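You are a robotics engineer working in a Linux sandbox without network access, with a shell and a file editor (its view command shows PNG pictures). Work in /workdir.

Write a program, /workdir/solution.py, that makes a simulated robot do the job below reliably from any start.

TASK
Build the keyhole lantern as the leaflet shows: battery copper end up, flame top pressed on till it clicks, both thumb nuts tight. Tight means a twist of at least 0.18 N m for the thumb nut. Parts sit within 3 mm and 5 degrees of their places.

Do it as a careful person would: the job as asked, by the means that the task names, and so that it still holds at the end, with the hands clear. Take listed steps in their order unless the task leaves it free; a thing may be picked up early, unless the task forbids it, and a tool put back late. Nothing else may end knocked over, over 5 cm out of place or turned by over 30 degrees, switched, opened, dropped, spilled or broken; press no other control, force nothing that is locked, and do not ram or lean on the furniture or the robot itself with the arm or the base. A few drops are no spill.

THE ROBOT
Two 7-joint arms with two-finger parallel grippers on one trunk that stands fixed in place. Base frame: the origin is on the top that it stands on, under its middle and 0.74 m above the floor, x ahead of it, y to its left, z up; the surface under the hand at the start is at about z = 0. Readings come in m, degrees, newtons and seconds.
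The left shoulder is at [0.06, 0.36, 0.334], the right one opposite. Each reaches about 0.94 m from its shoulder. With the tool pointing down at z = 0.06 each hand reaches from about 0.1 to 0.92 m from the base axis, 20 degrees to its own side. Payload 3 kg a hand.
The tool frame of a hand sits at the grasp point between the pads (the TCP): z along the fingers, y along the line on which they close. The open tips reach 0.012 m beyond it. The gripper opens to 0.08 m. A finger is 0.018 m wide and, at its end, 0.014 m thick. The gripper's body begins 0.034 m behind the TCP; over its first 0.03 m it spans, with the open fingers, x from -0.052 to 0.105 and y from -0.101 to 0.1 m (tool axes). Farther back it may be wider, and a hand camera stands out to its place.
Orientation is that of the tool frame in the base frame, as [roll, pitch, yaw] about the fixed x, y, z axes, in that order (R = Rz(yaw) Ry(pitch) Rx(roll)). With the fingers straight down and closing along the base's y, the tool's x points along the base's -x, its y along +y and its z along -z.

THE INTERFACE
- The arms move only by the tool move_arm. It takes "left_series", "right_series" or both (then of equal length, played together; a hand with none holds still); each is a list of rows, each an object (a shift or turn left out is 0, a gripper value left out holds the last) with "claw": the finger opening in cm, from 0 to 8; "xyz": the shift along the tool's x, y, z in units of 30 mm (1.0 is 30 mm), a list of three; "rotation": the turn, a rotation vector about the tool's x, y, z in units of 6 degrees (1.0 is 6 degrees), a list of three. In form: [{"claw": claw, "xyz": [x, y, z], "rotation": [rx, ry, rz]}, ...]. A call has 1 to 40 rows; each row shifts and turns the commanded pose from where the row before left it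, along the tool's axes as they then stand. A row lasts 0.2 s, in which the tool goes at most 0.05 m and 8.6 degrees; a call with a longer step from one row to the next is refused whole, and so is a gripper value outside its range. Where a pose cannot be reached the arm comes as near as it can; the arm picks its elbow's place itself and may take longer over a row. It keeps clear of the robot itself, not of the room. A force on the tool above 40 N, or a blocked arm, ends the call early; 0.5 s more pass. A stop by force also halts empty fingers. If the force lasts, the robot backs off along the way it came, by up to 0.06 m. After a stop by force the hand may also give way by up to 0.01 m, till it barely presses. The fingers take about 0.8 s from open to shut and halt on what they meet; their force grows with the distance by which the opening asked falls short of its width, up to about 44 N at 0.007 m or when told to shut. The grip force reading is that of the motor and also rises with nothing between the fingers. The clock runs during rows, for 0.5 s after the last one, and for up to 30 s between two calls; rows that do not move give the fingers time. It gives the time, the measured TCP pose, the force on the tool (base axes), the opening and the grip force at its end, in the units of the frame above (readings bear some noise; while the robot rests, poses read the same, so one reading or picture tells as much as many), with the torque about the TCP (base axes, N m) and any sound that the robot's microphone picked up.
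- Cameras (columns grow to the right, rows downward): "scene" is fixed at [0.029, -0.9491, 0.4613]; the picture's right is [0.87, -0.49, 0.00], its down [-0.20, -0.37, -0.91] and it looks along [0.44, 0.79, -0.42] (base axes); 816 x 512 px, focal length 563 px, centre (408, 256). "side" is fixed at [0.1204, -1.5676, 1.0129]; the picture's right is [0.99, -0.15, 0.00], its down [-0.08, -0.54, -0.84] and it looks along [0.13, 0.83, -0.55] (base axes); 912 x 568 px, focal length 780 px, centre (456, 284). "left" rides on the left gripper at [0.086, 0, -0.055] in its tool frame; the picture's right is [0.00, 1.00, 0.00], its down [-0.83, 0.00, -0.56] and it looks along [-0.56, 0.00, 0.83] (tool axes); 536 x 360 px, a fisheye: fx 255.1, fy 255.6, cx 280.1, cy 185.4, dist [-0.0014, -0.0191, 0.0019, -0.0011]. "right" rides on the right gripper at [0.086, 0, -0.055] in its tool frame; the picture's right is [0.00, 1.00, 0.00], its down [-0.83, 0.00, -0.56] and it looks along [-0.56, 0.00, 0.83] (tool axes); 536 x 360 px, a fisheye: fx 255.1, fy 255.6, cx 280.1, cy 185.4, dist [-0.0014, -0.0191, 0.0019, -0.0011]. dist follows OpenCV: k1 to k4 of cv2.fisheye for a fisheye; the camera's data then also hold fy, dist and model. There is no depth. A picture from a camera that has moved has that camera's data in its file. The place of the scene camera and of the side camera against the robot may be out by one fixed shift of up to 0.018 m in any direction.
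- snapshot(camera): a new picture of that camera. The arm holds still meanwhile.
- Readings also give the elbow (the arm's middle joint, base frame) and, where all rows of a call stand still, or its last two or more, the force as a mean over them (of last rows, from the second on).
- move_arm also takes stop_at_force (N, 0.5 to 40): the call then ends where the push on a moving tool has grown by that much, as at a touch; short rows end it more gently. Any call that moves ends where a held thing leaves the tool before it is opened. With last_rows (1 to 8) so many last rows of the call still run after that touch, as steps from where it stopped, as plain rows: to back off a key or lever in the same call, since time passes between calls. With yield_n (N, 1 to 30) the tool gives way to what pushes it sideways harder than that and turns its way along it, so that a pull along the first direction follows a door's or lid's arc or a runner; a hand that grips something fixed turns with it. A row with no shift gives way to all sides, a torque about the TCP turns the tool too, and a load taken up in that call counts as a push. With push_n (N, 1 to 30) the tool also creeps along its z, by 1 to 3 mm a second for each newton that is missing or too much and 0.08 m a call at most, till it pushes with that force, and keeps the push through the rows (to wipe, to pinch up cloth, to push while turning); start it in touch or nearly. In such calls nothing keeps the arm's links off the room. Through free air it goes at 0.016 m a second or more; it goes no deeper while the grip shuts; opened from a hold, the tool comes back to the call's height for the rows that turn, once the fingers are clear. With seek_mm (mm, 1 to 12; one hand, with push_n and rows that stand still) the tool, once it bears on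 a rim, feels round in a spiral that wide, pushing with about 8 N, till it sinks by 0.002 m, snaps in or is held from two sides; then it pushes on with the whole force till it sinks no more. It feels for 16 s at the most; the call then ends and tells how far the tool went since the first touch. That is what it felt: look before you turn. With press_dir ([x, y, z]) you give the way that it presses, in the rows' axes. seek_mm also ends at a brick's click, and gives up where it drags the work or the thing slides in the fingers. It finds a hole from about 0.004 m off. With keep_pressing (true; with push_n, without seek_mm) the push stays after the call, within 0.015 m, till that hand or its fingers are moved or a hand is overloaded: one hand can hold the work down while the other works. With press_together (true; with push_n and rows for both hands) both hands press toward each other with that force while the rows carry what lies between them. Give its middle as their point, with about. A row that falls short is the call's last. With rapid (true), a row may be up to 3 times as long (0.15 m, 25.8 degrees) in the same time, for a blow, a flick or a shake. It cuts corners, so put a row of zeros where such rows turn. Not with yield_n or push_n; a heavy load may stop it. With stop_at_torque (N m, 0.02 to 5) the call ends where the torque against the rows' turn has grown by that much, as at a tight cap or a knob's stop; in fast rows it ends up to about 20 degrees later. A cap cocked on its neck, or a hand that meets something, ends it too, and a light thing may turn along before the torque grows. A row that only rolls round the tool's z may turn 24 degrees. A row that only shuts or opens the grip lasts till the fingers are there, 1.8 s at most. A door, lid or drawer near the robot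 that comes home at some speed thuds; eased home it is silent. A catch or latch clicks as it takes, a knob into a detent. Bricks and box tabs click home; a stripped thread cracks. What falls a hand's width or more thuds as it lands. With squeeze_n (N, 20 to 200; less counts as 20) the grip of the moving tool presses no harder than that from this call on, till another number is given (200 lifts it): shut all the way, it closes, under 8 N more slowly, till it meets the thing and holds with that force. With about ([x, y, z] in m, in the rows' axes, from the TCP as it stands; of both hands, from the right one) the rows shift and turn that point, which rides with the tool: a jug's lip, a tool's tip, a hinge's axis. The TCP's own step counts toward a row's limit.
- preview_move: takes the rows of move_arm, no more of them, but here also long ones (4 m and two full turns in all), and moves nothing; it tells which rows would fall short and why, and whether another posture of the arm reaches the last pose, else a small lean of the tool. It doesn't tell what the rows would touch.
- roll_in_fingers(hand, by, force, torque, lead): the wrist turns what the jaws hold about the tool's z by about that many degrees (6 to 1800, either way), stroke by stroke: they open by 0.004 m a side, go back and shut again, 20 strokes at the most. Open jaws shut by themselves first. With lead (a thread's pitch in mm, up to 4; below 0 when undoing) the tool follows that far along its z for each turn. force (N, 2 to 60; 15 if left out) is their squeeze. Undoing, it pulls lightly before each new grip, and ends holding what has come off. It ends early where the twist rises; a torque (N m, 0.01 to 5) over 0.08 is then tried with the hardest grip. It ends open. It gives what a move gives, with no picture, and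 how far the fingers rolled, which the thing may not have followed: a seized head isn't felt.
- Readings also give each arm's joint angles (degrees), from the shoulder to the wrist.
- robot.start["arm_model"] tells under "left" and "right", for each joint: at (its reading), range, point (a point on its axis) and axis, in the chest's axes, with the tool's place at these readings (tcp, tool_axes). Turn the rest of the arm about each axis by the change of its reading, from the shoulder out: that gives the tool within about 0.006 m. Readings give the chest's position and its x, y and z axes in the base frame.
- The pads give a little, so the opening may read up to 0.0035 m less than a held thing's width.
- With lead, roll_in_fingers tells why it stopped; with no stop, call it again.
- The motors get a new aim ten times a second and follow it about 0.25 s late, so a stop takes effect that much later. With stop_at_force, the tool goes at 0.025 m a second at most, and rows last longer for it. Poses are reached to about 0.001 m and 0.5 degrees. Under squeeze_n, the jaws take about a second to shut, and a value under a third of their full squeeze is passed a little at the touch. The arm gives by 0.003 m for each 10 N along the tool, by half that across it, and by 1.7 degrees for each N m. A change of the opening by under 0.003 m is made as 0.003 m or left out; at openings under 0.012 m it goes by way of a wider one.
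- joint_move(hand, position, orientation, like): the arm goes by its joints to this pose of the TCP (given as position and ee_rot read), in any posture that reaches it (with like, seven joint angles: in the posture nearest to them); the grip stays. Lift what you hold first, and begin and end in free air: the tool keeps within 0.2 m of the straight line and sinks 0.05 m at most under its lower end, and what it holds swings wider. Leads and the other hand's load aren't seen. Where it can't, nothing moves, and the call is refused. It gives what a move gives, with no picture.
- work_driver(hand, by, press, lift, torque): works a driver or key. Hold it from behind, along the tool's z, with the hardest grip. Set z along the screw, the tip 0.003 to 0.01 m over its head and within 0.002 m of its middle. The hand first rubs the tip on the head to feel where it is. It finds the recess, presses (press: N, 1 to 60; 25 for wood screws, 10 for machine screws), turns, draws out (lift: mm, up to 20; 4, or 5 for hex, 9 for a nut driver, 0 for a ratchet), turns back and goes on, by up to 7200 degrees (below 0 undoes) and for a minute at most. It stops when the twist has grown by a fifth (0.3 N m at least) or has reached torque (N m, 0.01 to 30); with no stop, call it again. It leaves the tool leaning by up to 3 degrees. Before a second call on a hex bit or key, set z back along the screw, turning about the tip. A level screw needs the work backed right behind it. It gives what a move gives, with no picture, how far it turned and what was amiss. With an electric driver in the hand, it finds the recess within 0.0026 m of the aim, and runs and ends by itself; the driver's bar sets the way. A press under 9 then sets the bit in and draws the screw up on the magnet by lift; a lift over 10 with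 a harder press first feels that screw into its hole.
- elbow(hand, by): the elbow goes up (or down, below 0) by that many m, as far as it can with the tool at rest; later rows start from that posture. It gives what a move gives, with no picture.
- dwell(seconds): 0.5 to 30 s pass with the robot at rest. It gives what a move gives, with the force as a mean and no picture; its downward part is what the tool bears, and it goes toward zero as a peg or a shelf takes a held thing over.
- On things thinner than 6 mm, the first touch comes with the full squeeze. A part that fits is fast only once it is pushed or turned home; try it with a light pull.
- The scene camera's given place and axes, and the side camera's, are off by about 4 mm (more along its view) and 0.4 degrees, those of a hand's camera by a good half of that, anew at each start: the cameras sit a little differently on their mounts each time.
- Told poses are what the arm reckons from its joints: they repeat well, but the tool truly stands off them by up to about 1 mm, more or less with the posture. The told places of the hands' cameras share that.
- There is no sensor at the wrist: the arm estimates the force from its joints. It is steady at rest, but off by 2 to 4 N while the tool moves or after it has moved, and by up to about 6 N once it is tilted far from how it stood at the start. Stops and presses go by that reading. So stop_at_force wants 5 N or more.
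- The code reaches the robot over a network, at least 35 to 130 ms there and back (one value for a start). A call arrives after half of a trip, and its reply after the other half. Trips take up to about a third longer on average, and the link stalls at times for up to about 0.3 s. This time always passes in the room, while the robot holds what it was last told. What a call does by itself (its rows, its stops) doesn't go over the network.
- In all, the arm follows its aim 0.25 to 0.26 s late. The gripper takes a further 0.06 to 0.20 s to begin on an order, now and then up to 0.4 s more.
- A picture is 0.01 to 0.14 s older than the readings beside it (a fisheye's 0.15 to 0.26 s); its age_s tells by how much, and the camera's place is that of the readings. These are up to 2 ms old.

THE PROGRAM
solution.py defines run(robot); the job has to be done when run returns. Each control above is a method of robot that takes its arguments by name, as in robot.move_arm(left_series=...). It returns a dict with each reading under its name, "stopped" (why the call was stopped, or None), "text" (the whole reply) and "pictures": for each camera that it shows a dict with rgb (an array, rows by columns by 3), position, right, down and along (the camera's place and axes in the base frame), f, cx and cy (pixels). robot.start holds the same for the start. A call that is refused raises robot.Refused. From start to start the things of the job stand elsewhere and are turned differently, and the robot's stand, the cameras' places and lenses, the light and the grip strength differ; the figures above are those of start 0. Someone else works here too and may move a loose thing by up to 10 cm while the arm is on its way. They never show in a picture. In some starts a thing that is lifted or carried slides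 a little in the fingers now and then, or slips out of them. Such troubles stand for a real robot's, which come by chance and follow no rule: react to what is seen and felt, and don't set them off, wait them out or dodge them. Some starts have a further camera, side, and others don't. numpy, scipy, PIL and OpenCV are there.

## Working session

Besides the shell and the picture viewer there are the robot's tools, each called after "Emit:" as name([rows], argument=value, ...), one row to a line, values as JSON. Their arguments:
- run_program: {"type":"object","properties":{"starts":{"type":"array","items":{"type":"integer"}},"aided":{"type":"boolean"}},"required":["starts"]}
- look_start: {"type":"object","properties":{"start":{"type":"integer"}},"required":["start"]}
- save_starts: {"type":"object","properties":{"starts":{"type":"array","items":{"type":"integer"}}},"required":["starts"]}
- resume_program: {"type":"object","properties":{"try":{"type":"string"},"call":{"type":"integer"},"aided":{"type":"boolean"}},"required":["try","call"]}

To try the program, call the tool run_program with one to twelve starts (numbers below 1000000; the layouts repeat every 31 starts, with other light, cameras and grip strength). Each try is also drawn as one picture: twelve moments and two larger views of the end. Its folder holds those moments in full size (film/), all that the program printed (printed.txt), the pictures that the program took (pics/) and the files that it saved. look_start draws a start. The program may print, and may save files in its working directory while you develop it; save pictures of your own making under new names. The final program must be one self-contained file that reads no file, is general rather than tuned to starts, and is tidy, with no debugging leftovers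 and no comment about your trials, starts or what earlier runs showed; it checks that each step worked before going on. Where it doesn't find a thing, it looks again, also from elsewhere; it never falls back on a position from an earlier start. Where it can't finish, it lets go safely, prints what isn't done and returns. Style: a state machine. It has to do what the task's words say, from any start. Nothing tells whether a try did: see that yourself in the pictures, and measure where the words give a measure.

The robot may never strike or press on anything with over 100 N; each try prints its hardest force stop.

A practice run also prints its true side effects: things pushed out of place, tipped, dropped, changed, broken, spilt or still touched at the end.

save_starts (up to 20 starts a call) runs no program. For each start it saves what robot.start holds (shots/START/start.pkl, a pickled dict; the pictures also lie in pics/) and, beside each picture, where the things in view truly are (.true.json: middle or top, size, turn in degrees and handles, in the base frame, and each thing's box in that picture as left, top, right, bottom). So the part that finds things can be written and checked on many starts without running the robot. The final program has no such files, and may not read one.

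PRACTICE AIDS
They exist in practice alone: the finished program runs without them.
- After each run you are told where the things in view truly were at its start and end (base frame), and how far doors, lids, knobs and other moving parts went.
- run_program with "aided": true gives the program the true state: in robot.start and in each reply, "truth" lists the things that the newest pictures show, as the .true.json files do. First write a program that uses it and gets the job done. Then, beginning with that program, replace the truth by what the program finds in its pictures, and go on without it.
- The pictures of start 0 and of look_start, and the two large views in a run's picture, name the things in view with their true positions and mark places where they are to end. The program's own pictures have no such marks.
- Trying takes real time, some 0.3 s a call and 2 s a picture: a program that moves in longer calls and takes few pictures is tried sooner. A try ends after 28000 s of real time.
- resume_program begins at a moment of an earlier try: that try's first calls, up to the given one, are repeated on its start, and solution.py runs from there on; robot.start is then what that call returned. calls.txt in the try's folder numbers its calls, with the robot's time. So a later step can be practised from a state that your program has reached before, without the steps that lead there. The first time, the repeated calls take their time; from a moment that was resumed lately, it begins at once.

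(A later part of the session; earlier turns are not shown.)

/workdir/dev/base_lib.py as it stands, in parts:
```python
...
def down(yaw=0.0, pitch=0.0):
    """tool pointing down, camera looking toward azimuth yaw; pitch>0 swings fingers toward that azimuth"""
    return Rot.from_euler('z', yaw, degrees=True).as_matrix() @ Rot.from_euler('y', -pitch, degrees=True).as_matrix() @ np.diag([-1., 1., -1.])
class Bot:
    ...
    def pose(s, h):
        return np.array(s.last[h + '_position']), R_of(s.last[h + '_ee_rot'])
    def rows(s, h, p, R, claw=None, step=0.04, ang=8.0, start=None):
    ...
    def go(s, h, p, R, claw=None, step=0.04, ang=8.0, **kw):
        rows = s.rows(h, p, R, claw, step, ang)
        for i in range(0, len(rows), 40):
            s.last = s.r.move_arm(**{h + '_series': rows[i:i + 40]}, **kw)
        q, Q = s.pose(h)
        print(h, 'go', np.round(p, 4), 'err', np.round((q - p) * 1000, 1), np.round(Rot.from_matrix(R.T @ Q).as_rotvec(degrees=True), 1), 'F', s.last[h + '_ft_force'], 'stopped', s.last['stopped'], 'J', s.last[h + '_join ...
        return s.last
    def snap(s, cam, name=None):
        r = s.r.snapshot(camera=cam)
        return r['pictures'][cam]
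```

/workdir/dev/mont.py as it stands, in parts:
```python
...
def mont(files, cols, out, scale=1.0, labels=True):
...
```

View /workdir/view/m1.png

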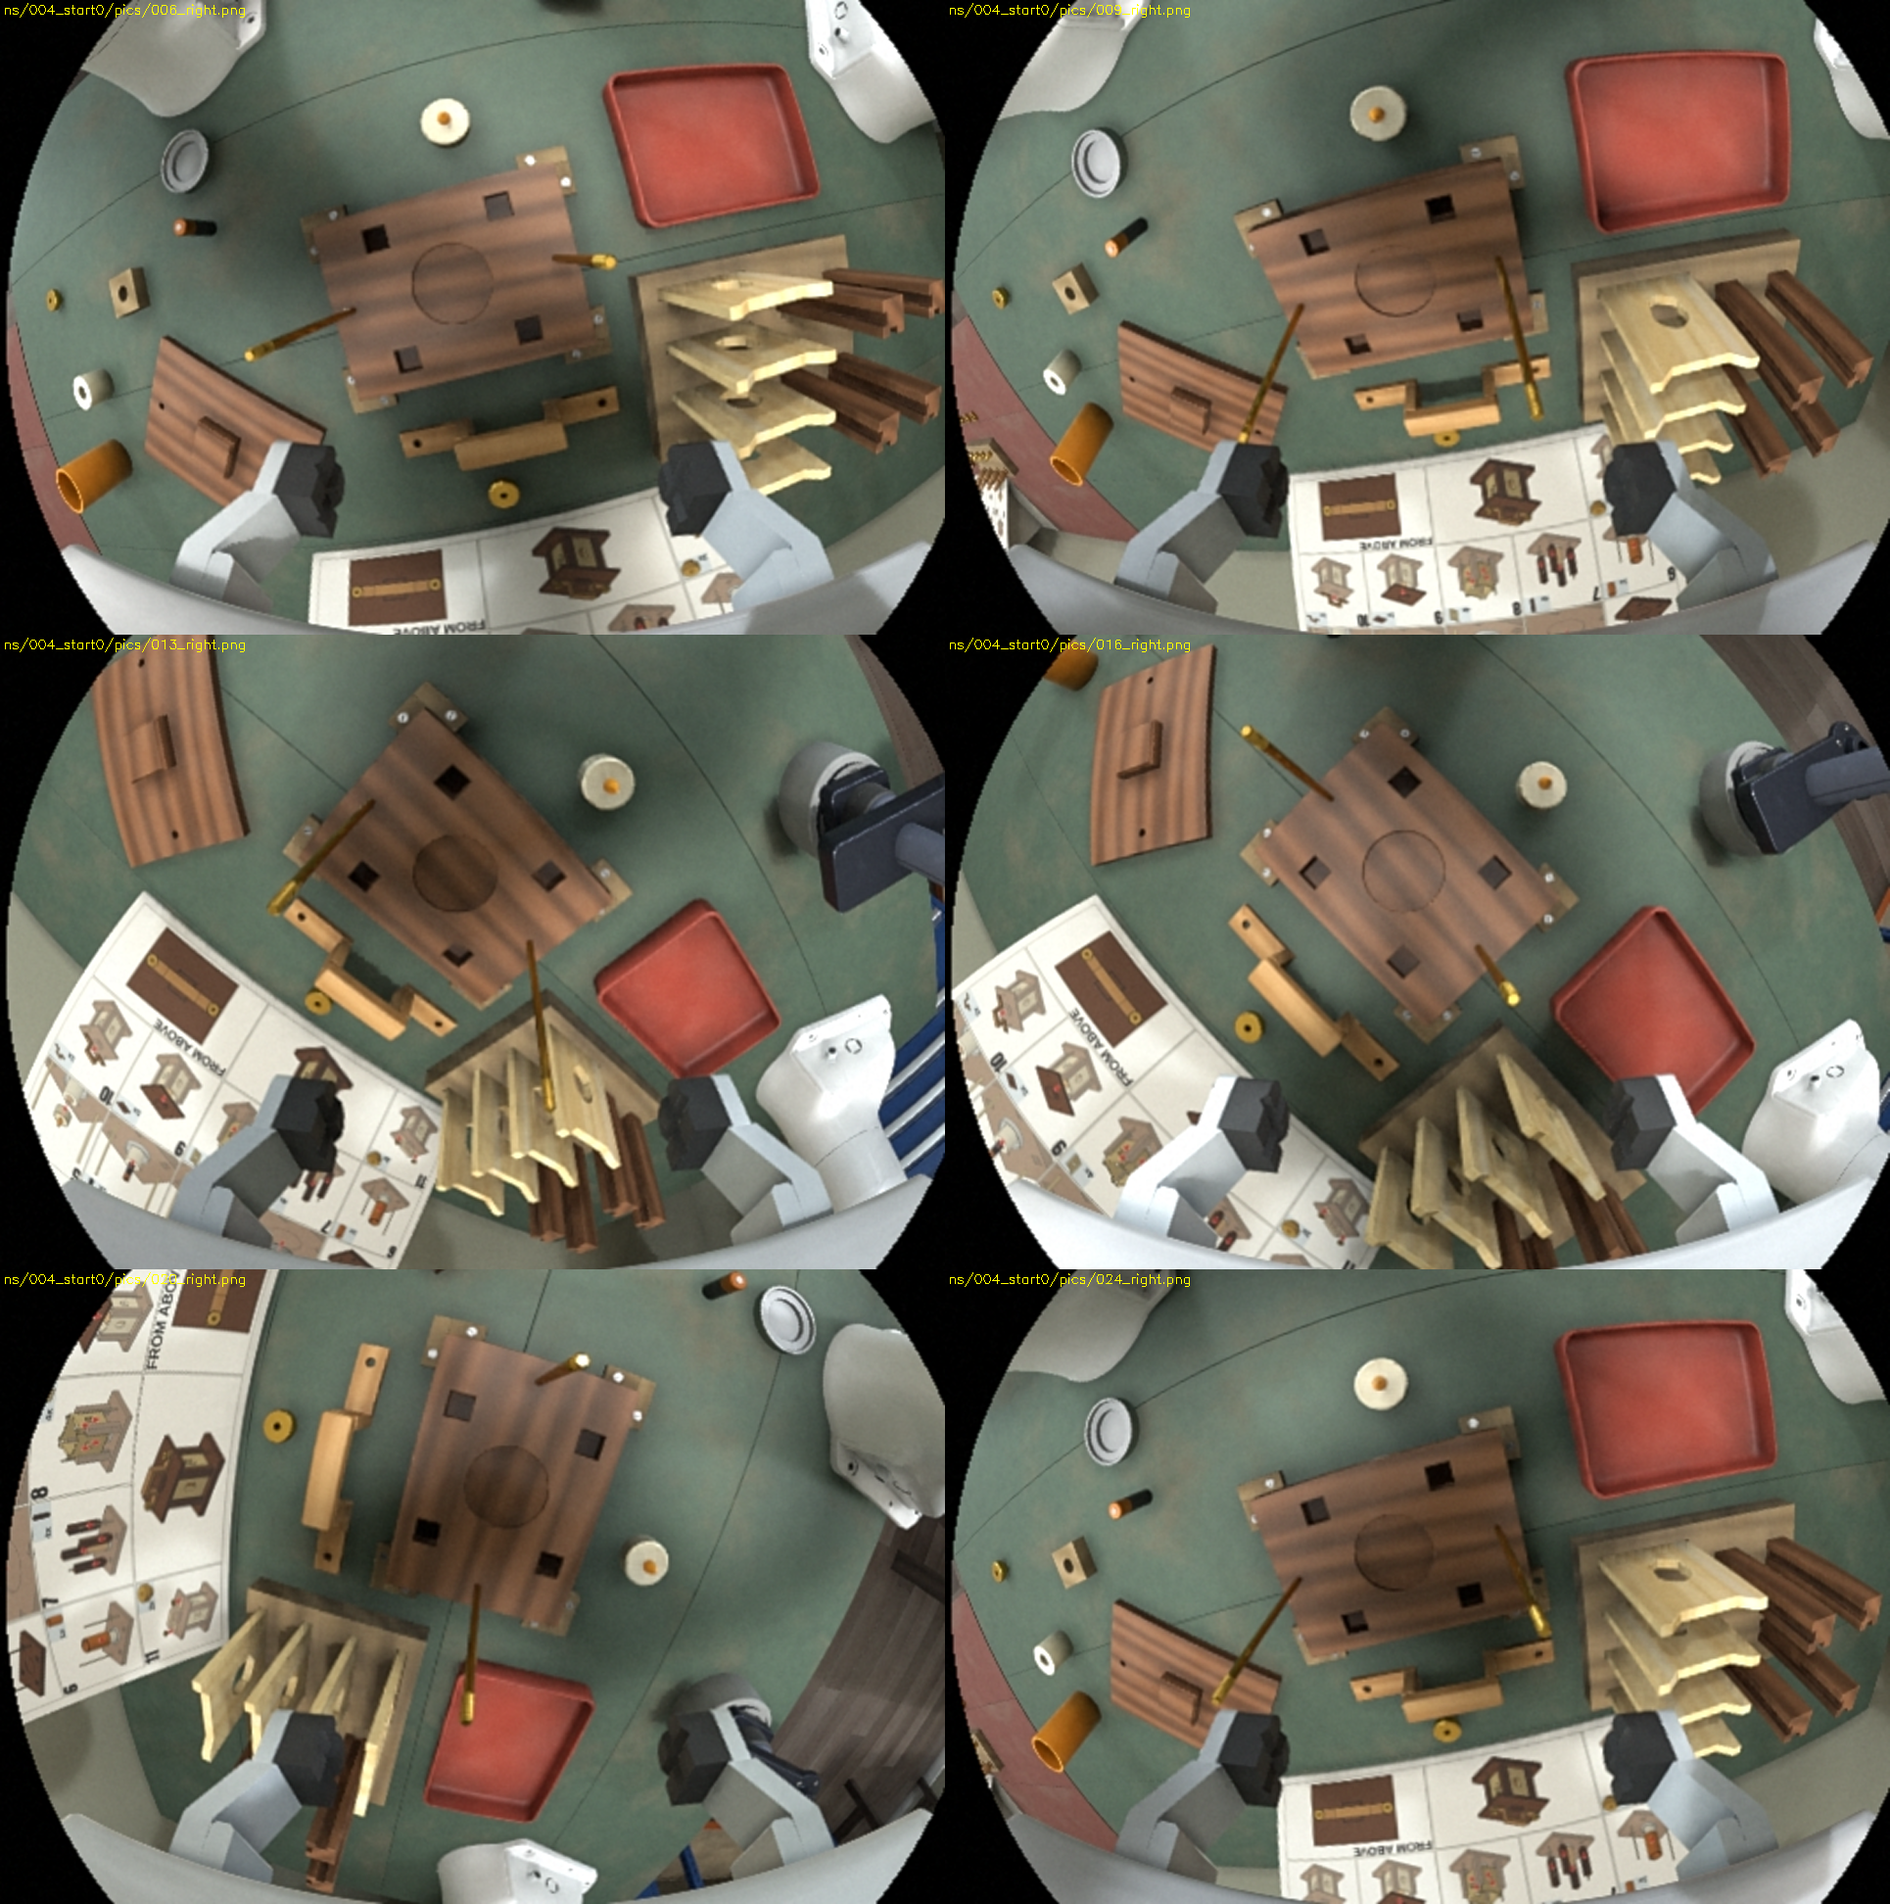

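View /workdir/view/m2.png

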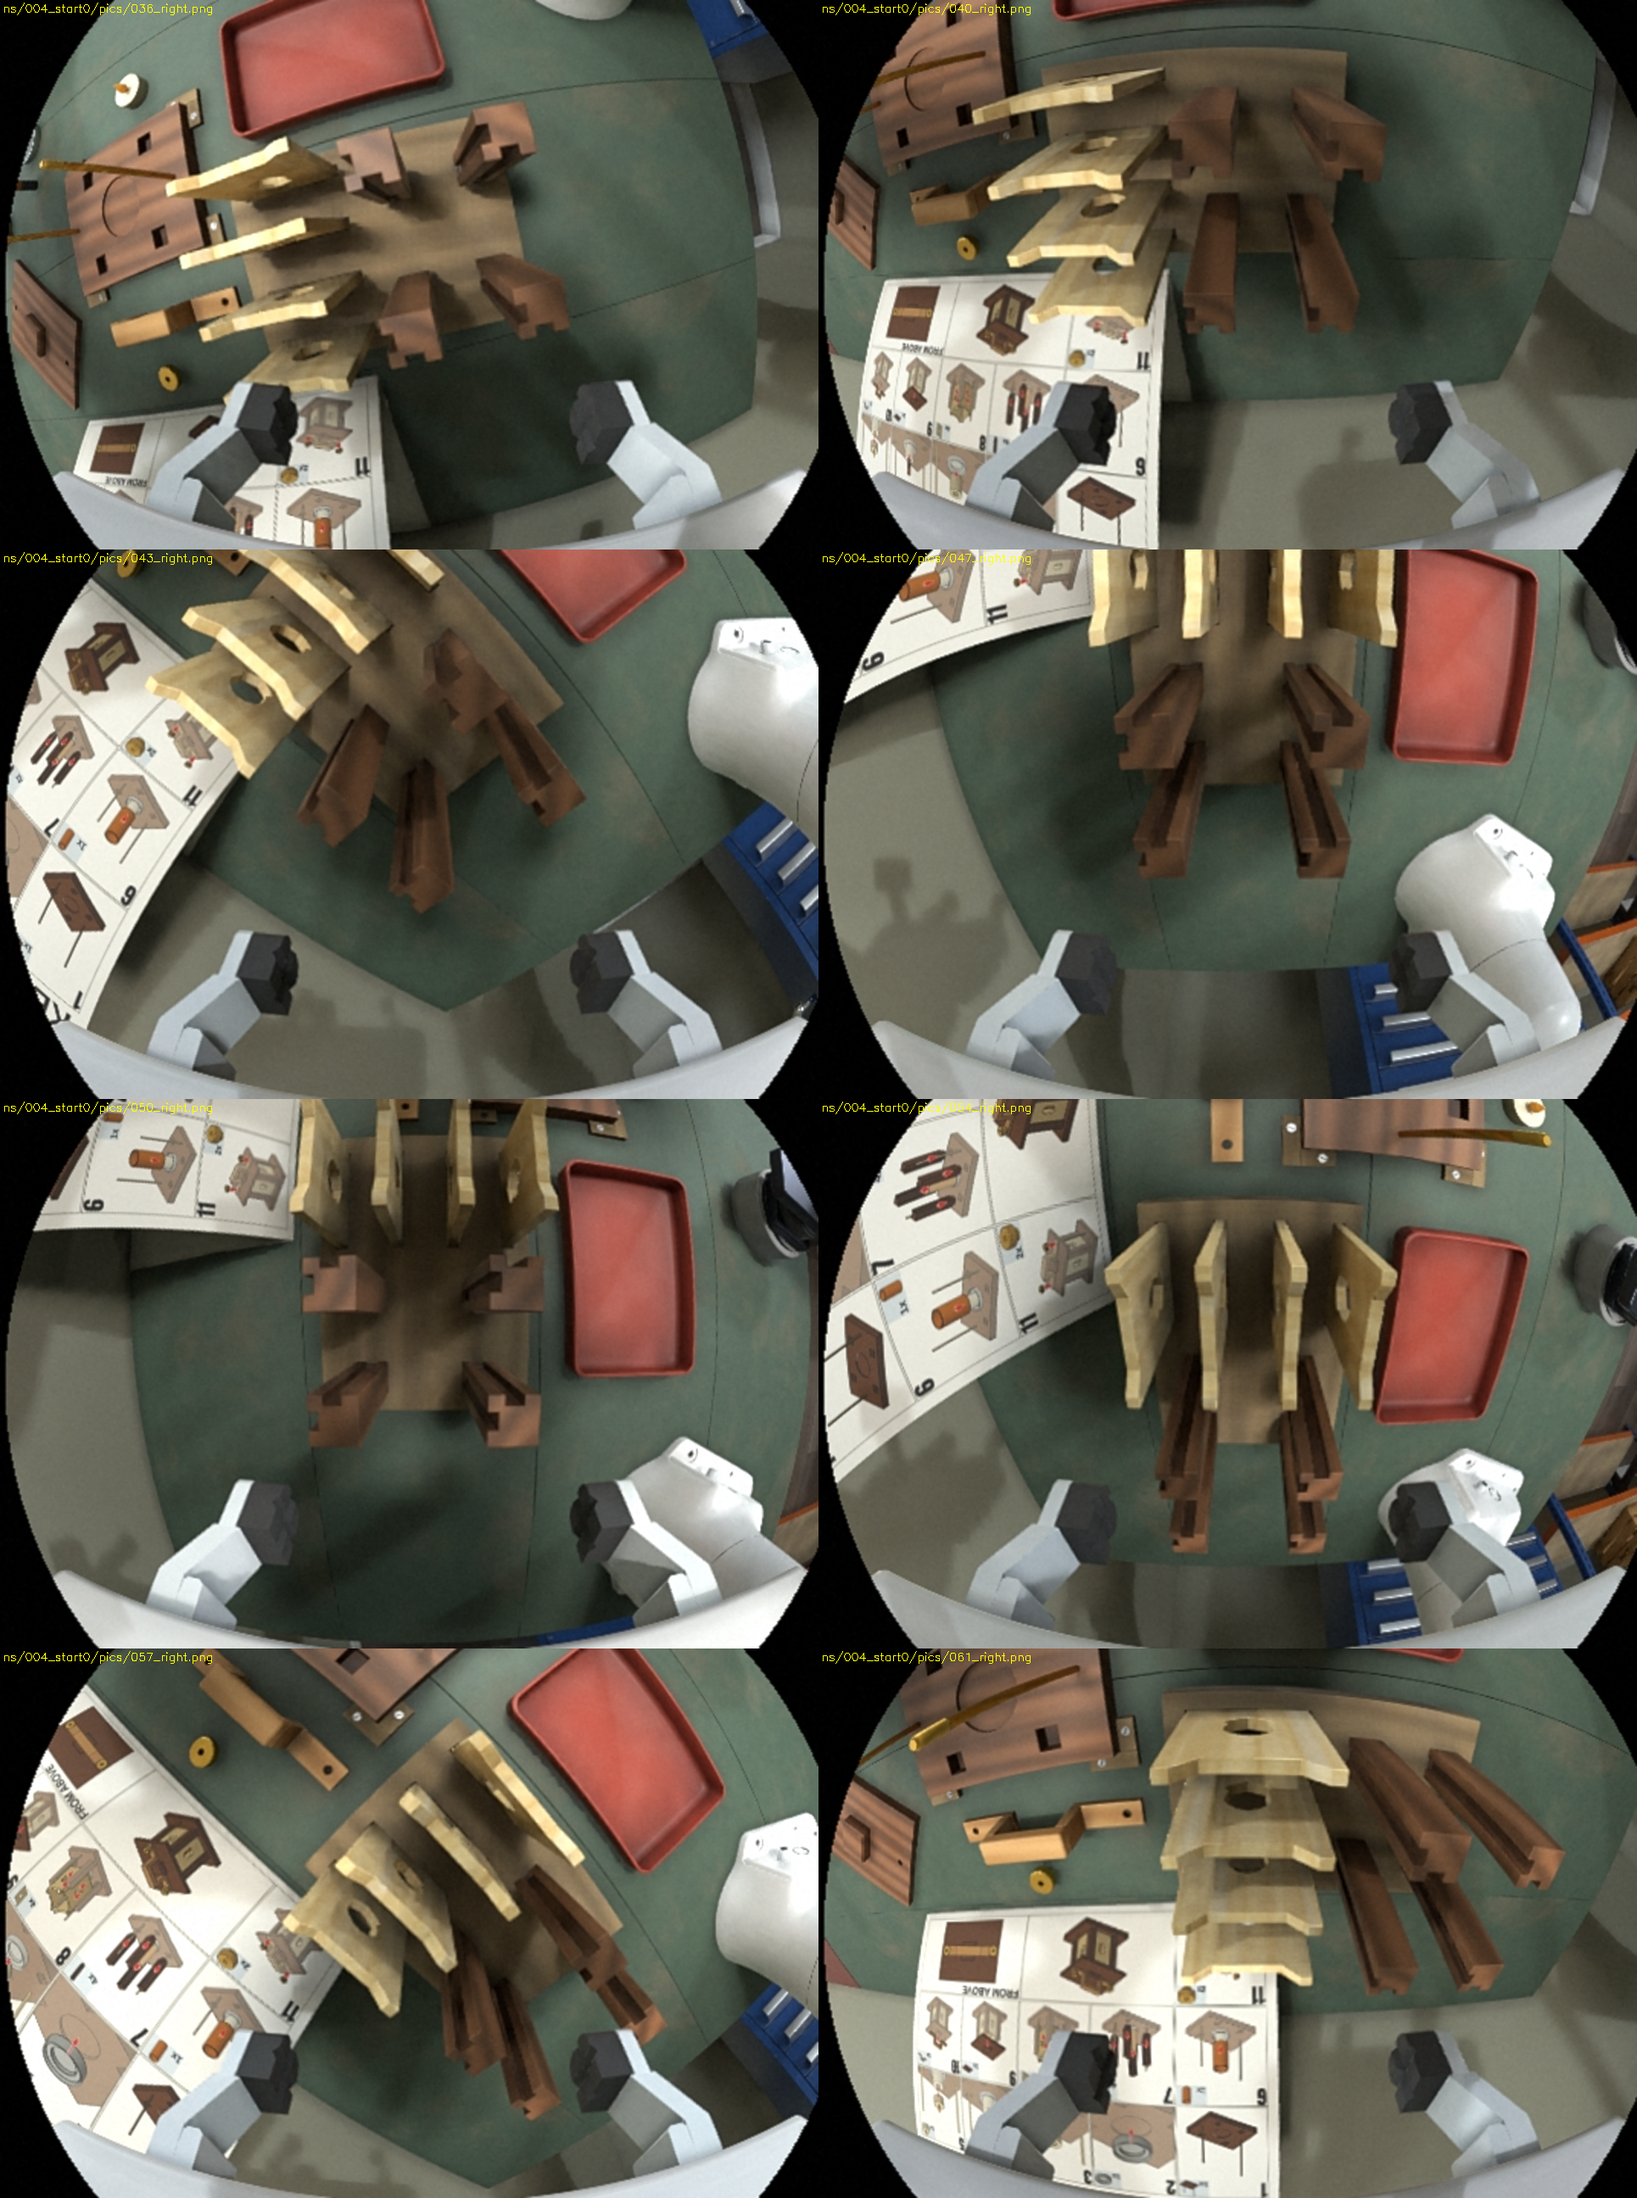

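View /workdir/view/m3.png

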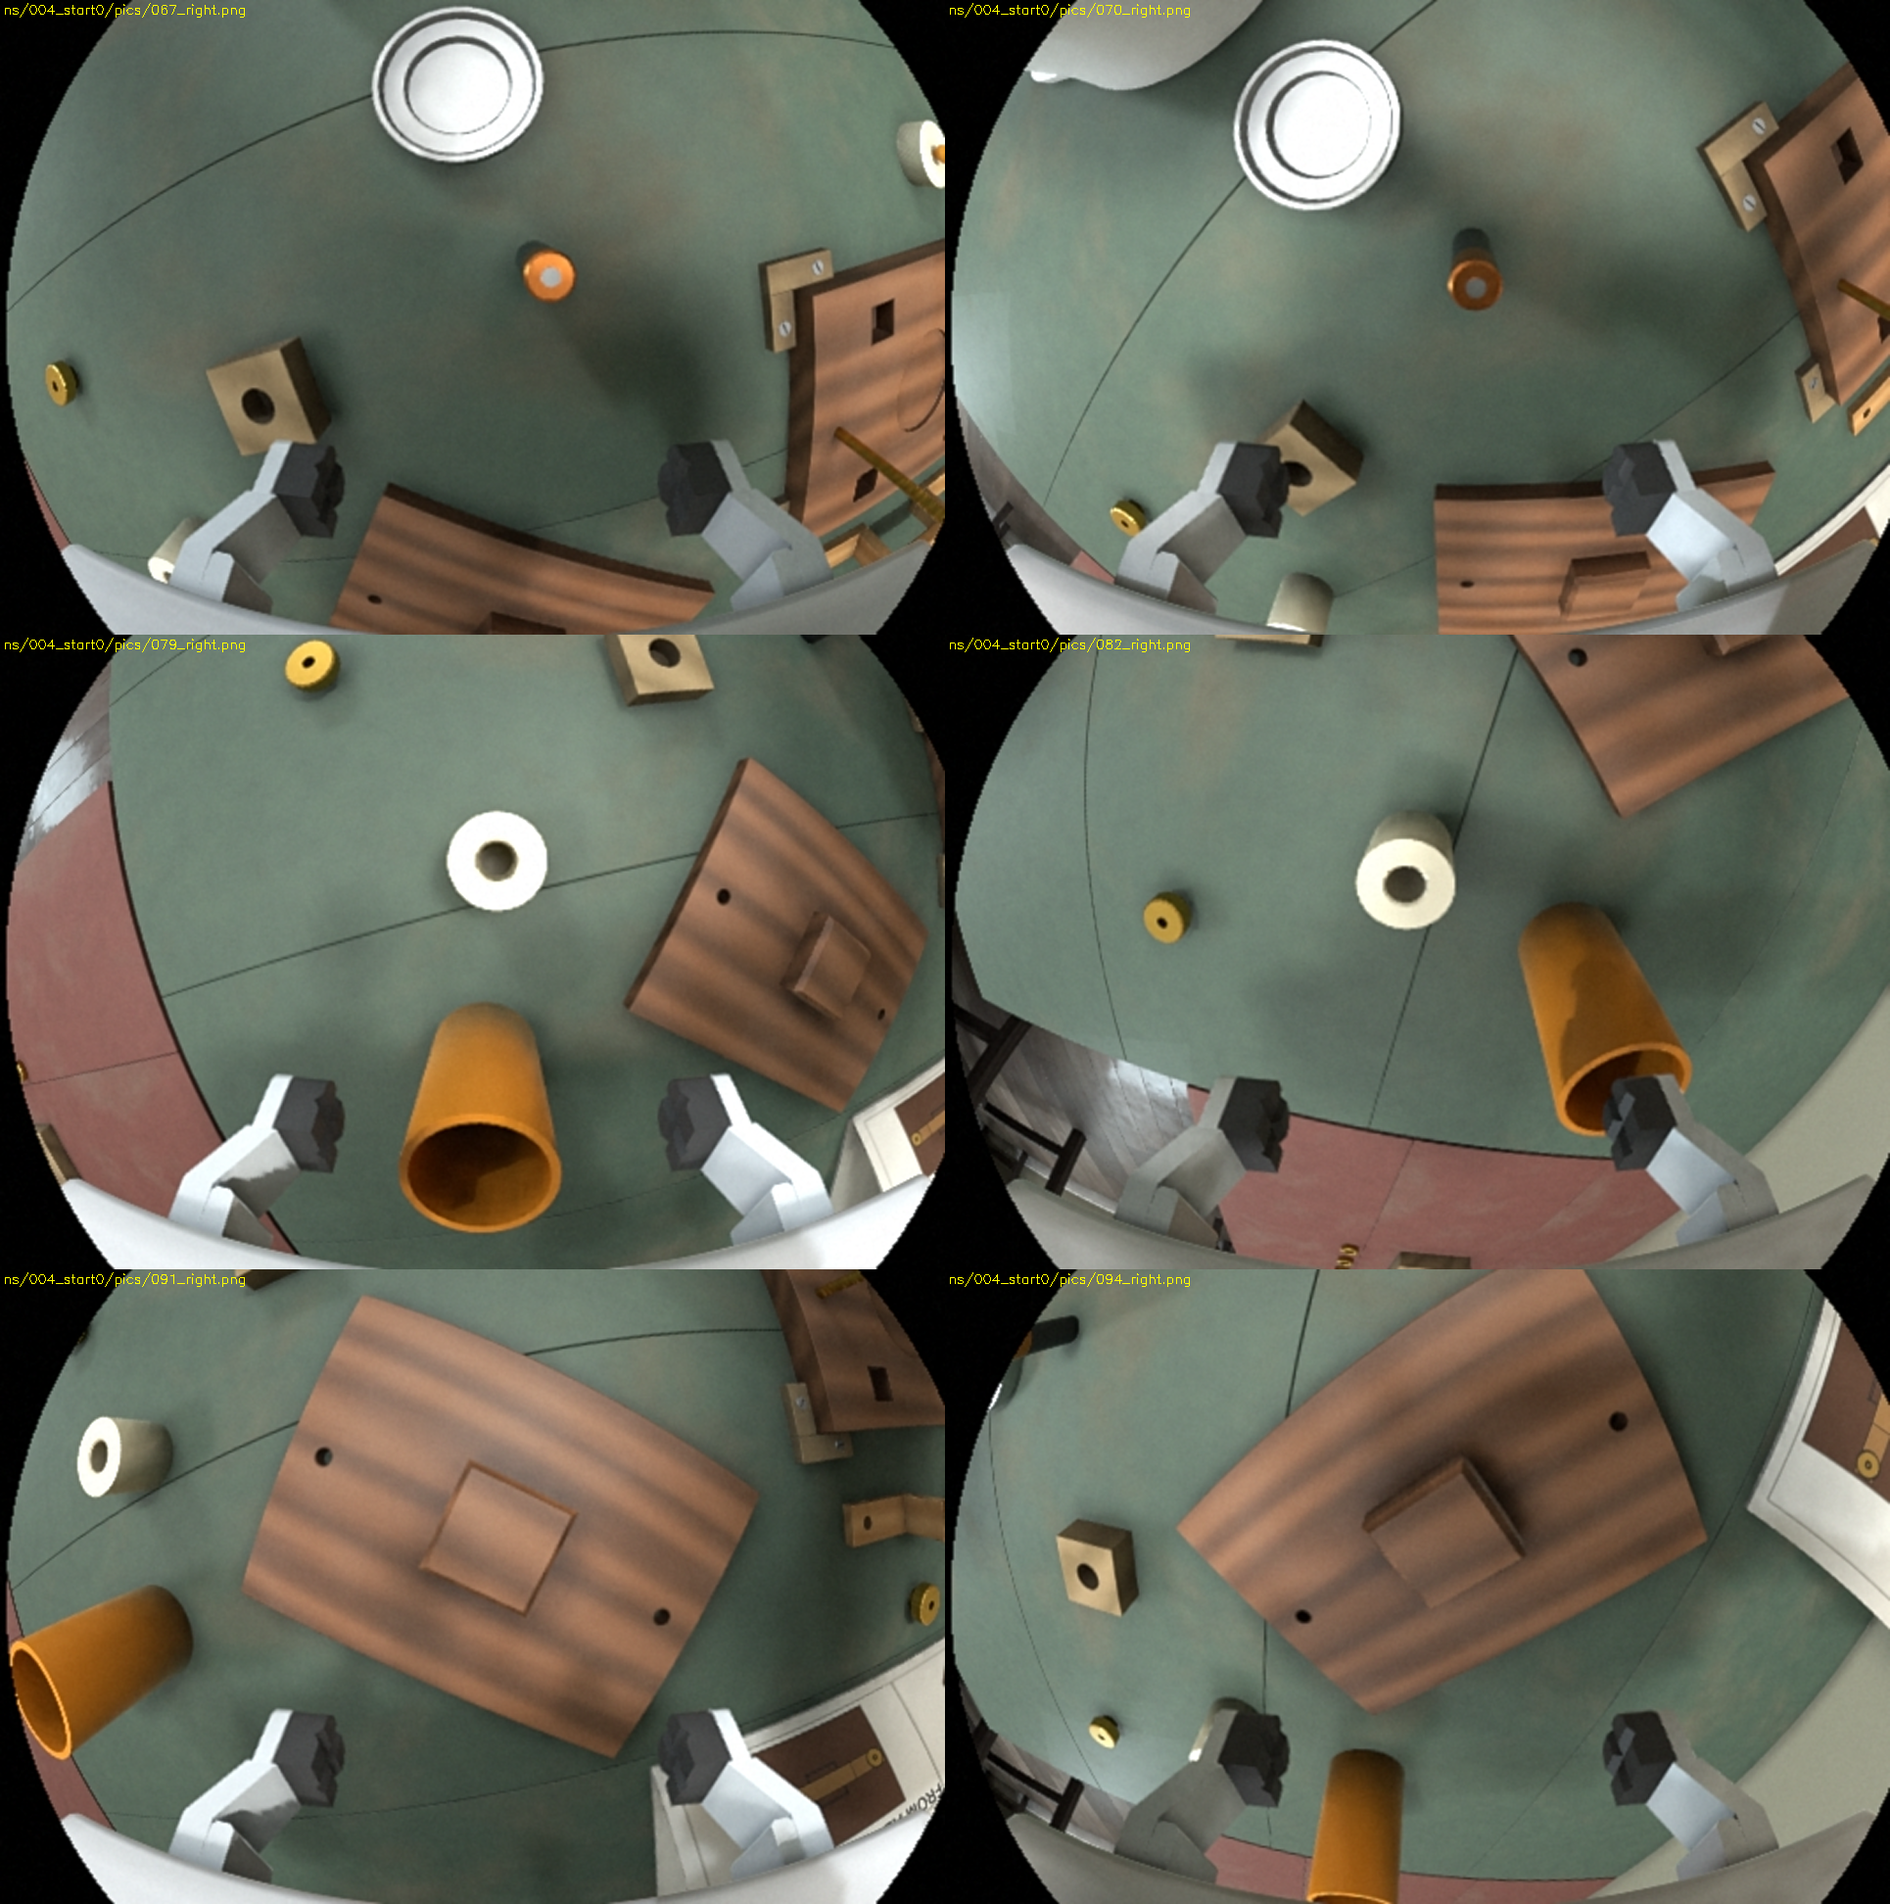

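```bash
cd /workdir; cat > dev/cam0.py <<'E'
import numpy as np, cv2, json, glob
class Cam:
    def __init__(s, path=None, pic=None):
        if path:
            pic=json.load(open(path.replace('.png','.json'))); pic['rgb']=cv2.imread(path)[:,:,::-1].copy()
        s.pic=pic; s.rgb=pic['rgb']; s.p=np.array(pic['position'],float)
        R=np.array([pic['right'],pic['down'],pic['along']],float).T
        u,_,vt=np.linalg.svd(R); s.R=u@vt
        s.f=np.array([pic['f'],pic.get('fy',pic['f'])]); s.c=np.array([pic['cx'],pic['cy']]); s.k=pic.get('dist') if pic.get('model')=='fisheye' else None
    def project(s,P):
        Q=(np.asarray(P,float)-s.p)@s.R
        if s.k is None: return Q[...,:2]/Q[...,2:]*s.f+s.c
        r=np.hypot(Q[...,0],Q[...,1])+1e-12; t=np.arctan2(r,Q[...,2]); t2=t*t; k=s.k
        return Q[...,:2]*(t*(1+t2*(k[0]+t2*(k[1]+t2*(k[2]+t2*k[3]))))/r)[...,None]*s.f+s.c
    def ray(s,uv):
        m=(np.asarray(uv,float)-s.c)/s.f
        if s.k is None: d=np.concatenate([m,np.ones_like(m[...,:1])],-1)
        else:
            td=np.linalg.norm(m,axis=-1)+1e-12; t=td.copy(); k=s.k
            for _ in range(10):
                t2=t*t; t=td/(1+t2*(k[0]+t2*(k[1]+t2*(k[2]+t2*k[3]))))
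            d=np.concatenate([m*(np.sin(t)/td)[...,None],np.cos(t)[...,None]],-1)
        d=d/np.linalg.norm(d,axis=-1,keepdims=True)
        return d@s.R.T
    def at(s,uv,z):
        d=s.ray(uv); return s.p+d*((z-s.p[2])/d[...,2])[...,None]
def plane(c,o,ax,ay,w,h,res,grid=0.01,img=None):
    xs=np.arange(-w/2,w/2,res); ys=np.arange(h/2,-h/2,-res)
    P=np.array(o)+xs[None,:,None]*np.array(ax)+ys[:,None,None]*np.array(ay)
    uv=c.project(P).astype(np.float32)
    im=cv2.remap((c.rgb if img is None else img)[:,:,::-1].copy(),uv[...,0],uv[...,1],cv2.INTER_CUBIC)
    if grid:
        for g in np.arange(-40,41)*grid:
            x=int(round((g+w/2)/res)); y=int(round((h/2-g)/res))
            for g2 in np.arange(-40,41)*grid:
                y2=int(round((h/2-g2)/res))
                if 0<=x<im.shape[1] and 0<=y2<im.shape[0]: cv2.circle(im,(x,y2),1,(255,255,0) if abs(g*g2)>1e-9 else (0,0,255),-1)
            if abs(round(g/grid))%2==0:
                cv2.putText(im,f'{g*1000:.0f}',(x-8,12),0,0.38,(0,255,255),1); cv2.putText(im,f'{g*1000:.0f}',(0,y+4),0,0.38,(0,255,255),1)
    return im
def tri(obs):
    A=np.zeros((3,3)); b=np.zeros(3)
    for c,uv in obs:
        d=c.ray(uv); M=np.eye(3)-np.outer(d,d); A+=M; b+=M@c.p
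    X=np.linalg.solve(A,b)
    return X,[np.round(c.project(X)-uv,1) for c,uv in obs]
E
python3 - <<'E'
import sys; sys.path.insert(0,'dev')
from cam0 import *; from mont import mont
import pickle
from scipy.spatial.transform import Rotation as Rot
for s in range(6):
    st=pickle.load(open(f'shots/{s}/start.pkl','rb'))
    for h in ['left','right']:
        c=Cam(pic=st['pictures'][h]); R=np.array(st['arm_model'][h]['tool_axes']).T
        print(s,h,np.round(R.T@(c.p-st[h+'_position']),4),np.round((R.T@c.R).T.ravel(),4),c.f,c.c,c.k,c.rgb.shape)
D='runs/004_start0/pics/'
C={n:Cam(D+n+'_right.png') for n in ['006','009','013','016','020','024','036','047','050','054','061']}
k=1.8*1918/1930
def px(x,y): return np.array([(x%959)/k-0.25,(y%644)/k-0.25])
print('rod+y',tri([(C['006'],px(620,266)),(C['009'],px(1560,422)),(C['013'],px(557,1122)),(C['016'],px(1536,1013)),(C['020'],px(474,1745)),(C['024'],px(1566,1656))]))
print('rod-y',tri([(C['006'],px(254,361)),(C['013'],px(278,921)),(C['016'],px(1266,742)),(C['020'],px(591,1381)),(C['024'],px(1237,1725))]))
print('sock',tri([(C['006'],px(506,208)),(C['009'],px(1462,210)),(C['013'],px(556,888)),(C['016'],px(1517,885)),(C['020'],px(557,1588)),(C['024'],px(1461,1497))]))
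print('sock',tri([(C['006'],px(414,365)),(C['009'],px(1378,349)),(C['013'],px(369,888)),(C['016'],px(1334,885)),(C['020'],px(466,1425)),(C['024'],px(1375,1645))]))
a=np.radians(-77); ax=np.array([np.cos(a),np.sin(a),0]); ay=np.array([-np.sin(a),np.cos(a),0]); az=np.array([0,0,1.])
ims=[plane(C['006'],[0.31,-0.057,0.018],ax,ay,0.24,0.18,0.0003), plane(C['050'],[0.3365,0.231,0.156],ax,ay,0.12,0.12,0.0002),
 plane(C['061'],[0.299,0.111,0.072]-ay*0.004,ax,az,0.12,0.16,0.00027), plane(Cam(D+'091_right.png'),[0.45,-0.313,0.012],[np.cos(np.radians(-115)),np.sin(np.radians(-115)),0],[-np.sin(np.radians(-115)),np.cos(np.radians(-115)),0],0.22,0.17,0.0003)]
mont(ims,2,'view/m1.png')
E
```

```text
0 left [ 0.0856  0.0001 -0.0544] [-1.000e-04  1.000e+00 -1.400e-03 -8.275e-01 -9.000e-04 -5.615e-01
 -5.615e-01  1.100e-03  8.275e-01] [255.1 255.6] [280.1 185.4] [-0.0014 -0.0191  0.0019 -0.0011] (360, 536, 3)
0 right [ 0.0854 -0.0002 -0.0551] [ 3.000e-04  1.000e+00 -1.300e-03 -8.274e-01 -5.000e-04 -5.616e-01
 -5.616e-01  1.200e-03  8.274e-01] [255.1 255.6] [280.1 185.4] [-0.0014 -0.0191  0.0019 -0.0011] (360, 536, 3)
1 left [ 0.0861  0.     -0.0539] [ 2.000e-04  1.000e+00  1.600e-03 -8.263e-01  1.100e-03 -5.633e-01
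 -5.633e-01 -1.200e-03  8.263e-01] [255.1 255.6] [280.1 185.4] [-0.0014 -0.0191  0.0019 -0.0011] (360, 536, 3)
1 right [ 0.0858 -0.0007 -0.055 ] [ 2.000e-04  1.000e+00  1.700e-03 -8.262e-01  1.100e-03 -5.633e-01
 -5.633e-01 -1.300e-03  8.262e-01] [255.1 255.6] [280.1 185.4] [-0.0014 -0.0191  0.0019 -0.0011] (360, 536, 3)
2 left [ 0.0858  0.0001 -0.0542] [ 3.000e-04  1.000e+00  7.000e-04 -8.264e-01  6.000e-04 -5.632e-01
 -5.632e-01 -4.000e-04  8.264e-01] [255.1 255.6] [280.1 185.4] [-0.0014 -0.0191  0.0019 -0.0011] (360, 536, 3)
2 right [ 0.0857 -0.0003 -0.0548] [-1.000e-04  1.000e+00  9.000e-04 -8.265e-01  4.000e-04 -5.629e-01
 -5.629e-01 -8.000e-04  8.265e-01] [255.1 255.6] [280.1 185.4] [-0.0014 -0.0191  0.0019 -0.0011] (360, 536, 3)
3 left [ 0.0858 -0.0002 -0.0542] [-1.100e-03  1.000e+00 -8.000e-04 -8.268e-01 -1.300e-03 -5.624e-01
 -5.624e-01  0.000e+00  8.268e-01] [255.1 255.6] [280.1 185.4] [-0.0014 -0.0191  0.0019 -0.0011] (360, 536, 3)
3 right [ 0.0858 -0.0004 -0.0546] [-9.000e-04  1.000e+00 -9.000e-04 -8.270e-01 -1.200e-03 -5.622e-01
 -5.622e-01  2.000e-04  8.270e-01] [255.1 255.6] [280.1 185.4] [-0.0014 -0.0191  0.0019 -0.0011] (360, 536, 3)
4 left [ 0.0856  0.     -0.0541] [ 1.000e-03  1.000e+00  1.500e-03 -8.259e-01  1.700e-03 -5.638e-01
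 -5.638e-01 -7.000e-04  8.259e-01] [255.1 255.6] [280.1 185.4] [-0.0014 -0.0191  0.0019 -0.0011] (360, 536, 3)
4 right [ 0.0855 -0.0004 -0.055 ] [ 6.000e-04  1.000e+00  1.200e-03 -8.259e-01  1.200e-03 -5.638e-01
 -5.638e-01 -7.000e-04  8.259e-01] [255.1 255.6] [280.1 185.4] [-0.0014 -0.0191  0.0019 -0.0011] (360, 536, 3)
5 left [ 0.0856  0.0001 -0.054 ] [-7.000e-04  1.000e+00  4.000e-04 -8.266e-01 -3.000e-04 -5.628e-01
 -5.628e-01 -7.000e-04  8.266e-01] [255.1 255.6] [280.1 185.4] [-0.0014 -0.0191  0.0019 -0.0011] (360, 536, 3)
5 right [ 0.0854 -0.0004 -0.0549] [-1.100e-03  1.000e+00  2.000e-04 -8.266e-01 -8.000e-04 -5.627e-01
 -5.627e-01 -8.000e-04  8.266e-01] [255.1 255.6] [280.1 185.4] [-0.0014 -0.0191  0.0019 -0.0011] (360, 536, 3)
rod+y (array([ 0.28172466, -0.00712698,  0.17690295]), [array([-2.1, -0.5]), array([-0.7, -1.3]), array([0.2, 1.2]), array([-1.2,  0.8]), array([-1.7,  1.6]), array([-0.5, -1.6])])
rod-y (array([ 0.32075211, -0.15929612,  0.17625304]), [array([-0.3, -0.7]), array([-0.4,  0.3]), array([-0.7,  1.2]), array([-2. ,  1.4]), array([-2.1, -1. ])])
sock (array([ 0.24333051, -0.04884442,  0.01823028]), [array([-0.5,  0.4]), array([-0.5, -0.1]), array([ 0.5, -0.1]), array([-0.1,  0.8]), array([-0.3,  0.5]), array([-0.5, -0.4])])
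sock (array([ 0.35928323, -0.11764187,  0.01749125]), [array([-0.2,  0.1]), array([-0.6, -0.6]), array([-0.2, -0. ]), array([-0.1,  0.6]), array([-0.4,  1.1]), array([-0.4,  0.1])])
```

View /workdir/view/m1.png

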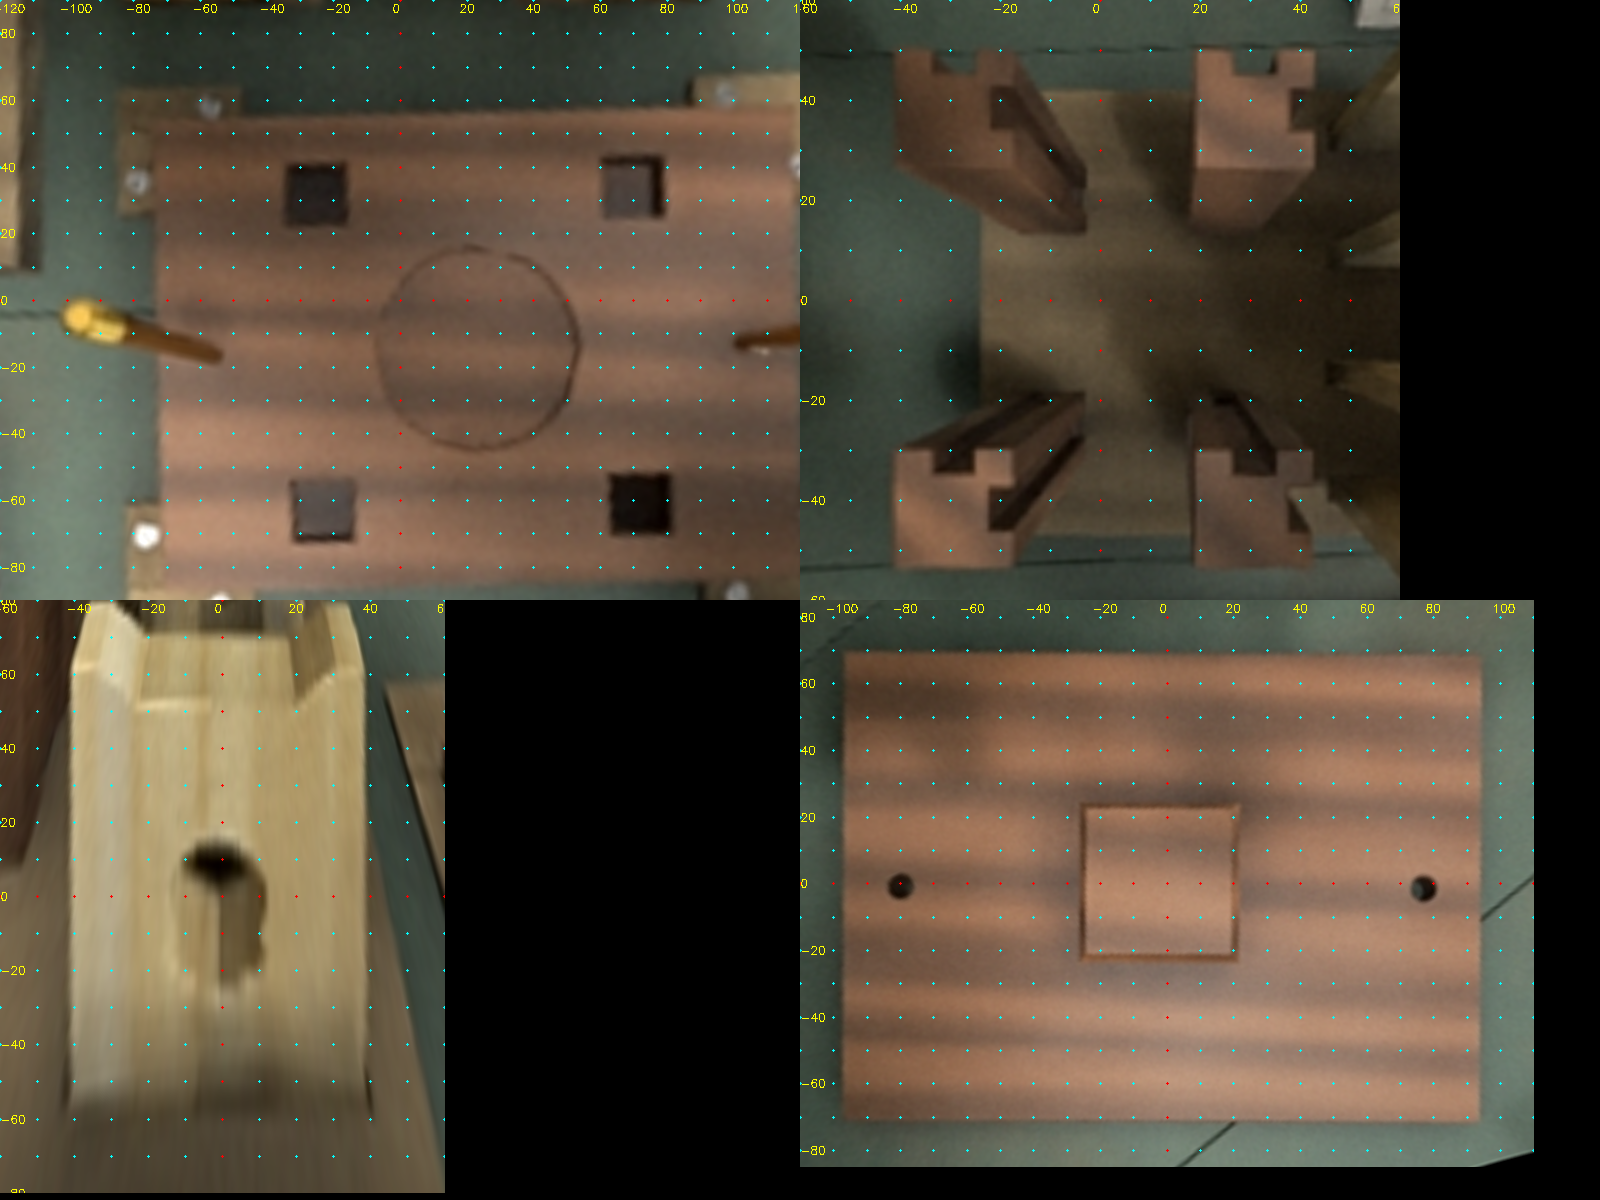

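```bash
cd /workdir
cat dev/base_lib.py > solution.py; cat >> solution.py <<'E'

def run(robot):
    b = Bot(robot)
    b.go('right', [0.40, -0.30, 0.30], down(0))
    b.go('left', [0.35, 0.5, 0.40], down(0))
    def show(tag, r, h='right'):
        b.last = r
        print(tag, r['time_s'], r[h+'_position'], r[h+'_ee_rot'], r[h+'_ft_force'], r[h+'_width'], r[h+'_finger_force'], r['stopped'])
    z = {'xyz':[0,0,0]}
    for i in range(3): show('zero', robot.move_arm(right_series=[z]))
    show('dwell', robot.dwell(seconds=1))
    for i in range(6): show('+0.3y', robot.move_arm(right_series=[{'xyz':[0,0.01,0]}]))
    for i in range(4): show('-1y', robot.move_arm(right_series=[{'xyz':[0,-1/30,0]}]))
    for i in range(4): show('-0.5x', robot.move_arm(right_series=[{'xyz':[-0.5/30,0,0]}]))
    for i in range(4): show('0.2ry', robot.move_arm(right_series=[{'rotation':[0,0.2/6,0]}]))
    for i in range(3): show('zero5', robot.move_arm(right_series=[z]*5))
    for i in range(3): b.go('right', [0.40, -0.30, 0.30], down(0))
    r = robot.preview_move(right_series=[{'xyz':[8,0,8]}]); print(r['text'], r.keys())
    r = robot.preview_move(right_series=[{'xyz':[1,0,1]}]); print(r['text'])
    r = robot.preview_move(right_series=[{'xyz':[1,0,1]}]*10); print(r['text'])
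    r = robot.preview_move(right_series=[{'xyz':[0,-10,0]},{'rotation':[0,0,40]}]); print(r['text'])
    r = robot.preview_move(right_series=[{'xyz':[0,25,-3]}]); print(r['text'])
    # look at the left hand with the right camera
    b.go('right', [0.40, -0.25, 0.40], down(90,0))
    b.go('left', [0.38, 0.10, 0.33], down(0), claw=0.03)
    b.go('right', [0.38, -0.10, 0.40], down(90,50))
    b.snap('right'); b.snap('left')
    b.go('left', [0.38, 0.10, 0.33], down(90), claw=0.008)
    b.snap('right'); b.snap('left')
    b.go('left', [0.38, 0.10, 0.33], down(-90), claw=0.05)
    b.snap('right'); b.snap('left')
    b.snap('scene'); b.snap('side')
    b.go('left', [0.35, 0.5, 0.40], down(0))
    b.go('right', [0.35, -0.1, 0.35], down(0,-30))
    b.go('right', [0.28, -0.1, 0.25], down(0,-50))
    b.snap('right')
    b.go('right', [0.28, -0.2, 0.25], down(-40,-60))
    b.snap('right')
    b.go('right', [0.28, 0.05, 0.27], down(20,-60))
    b.snap('right')
E
```

```text
(no output)
```

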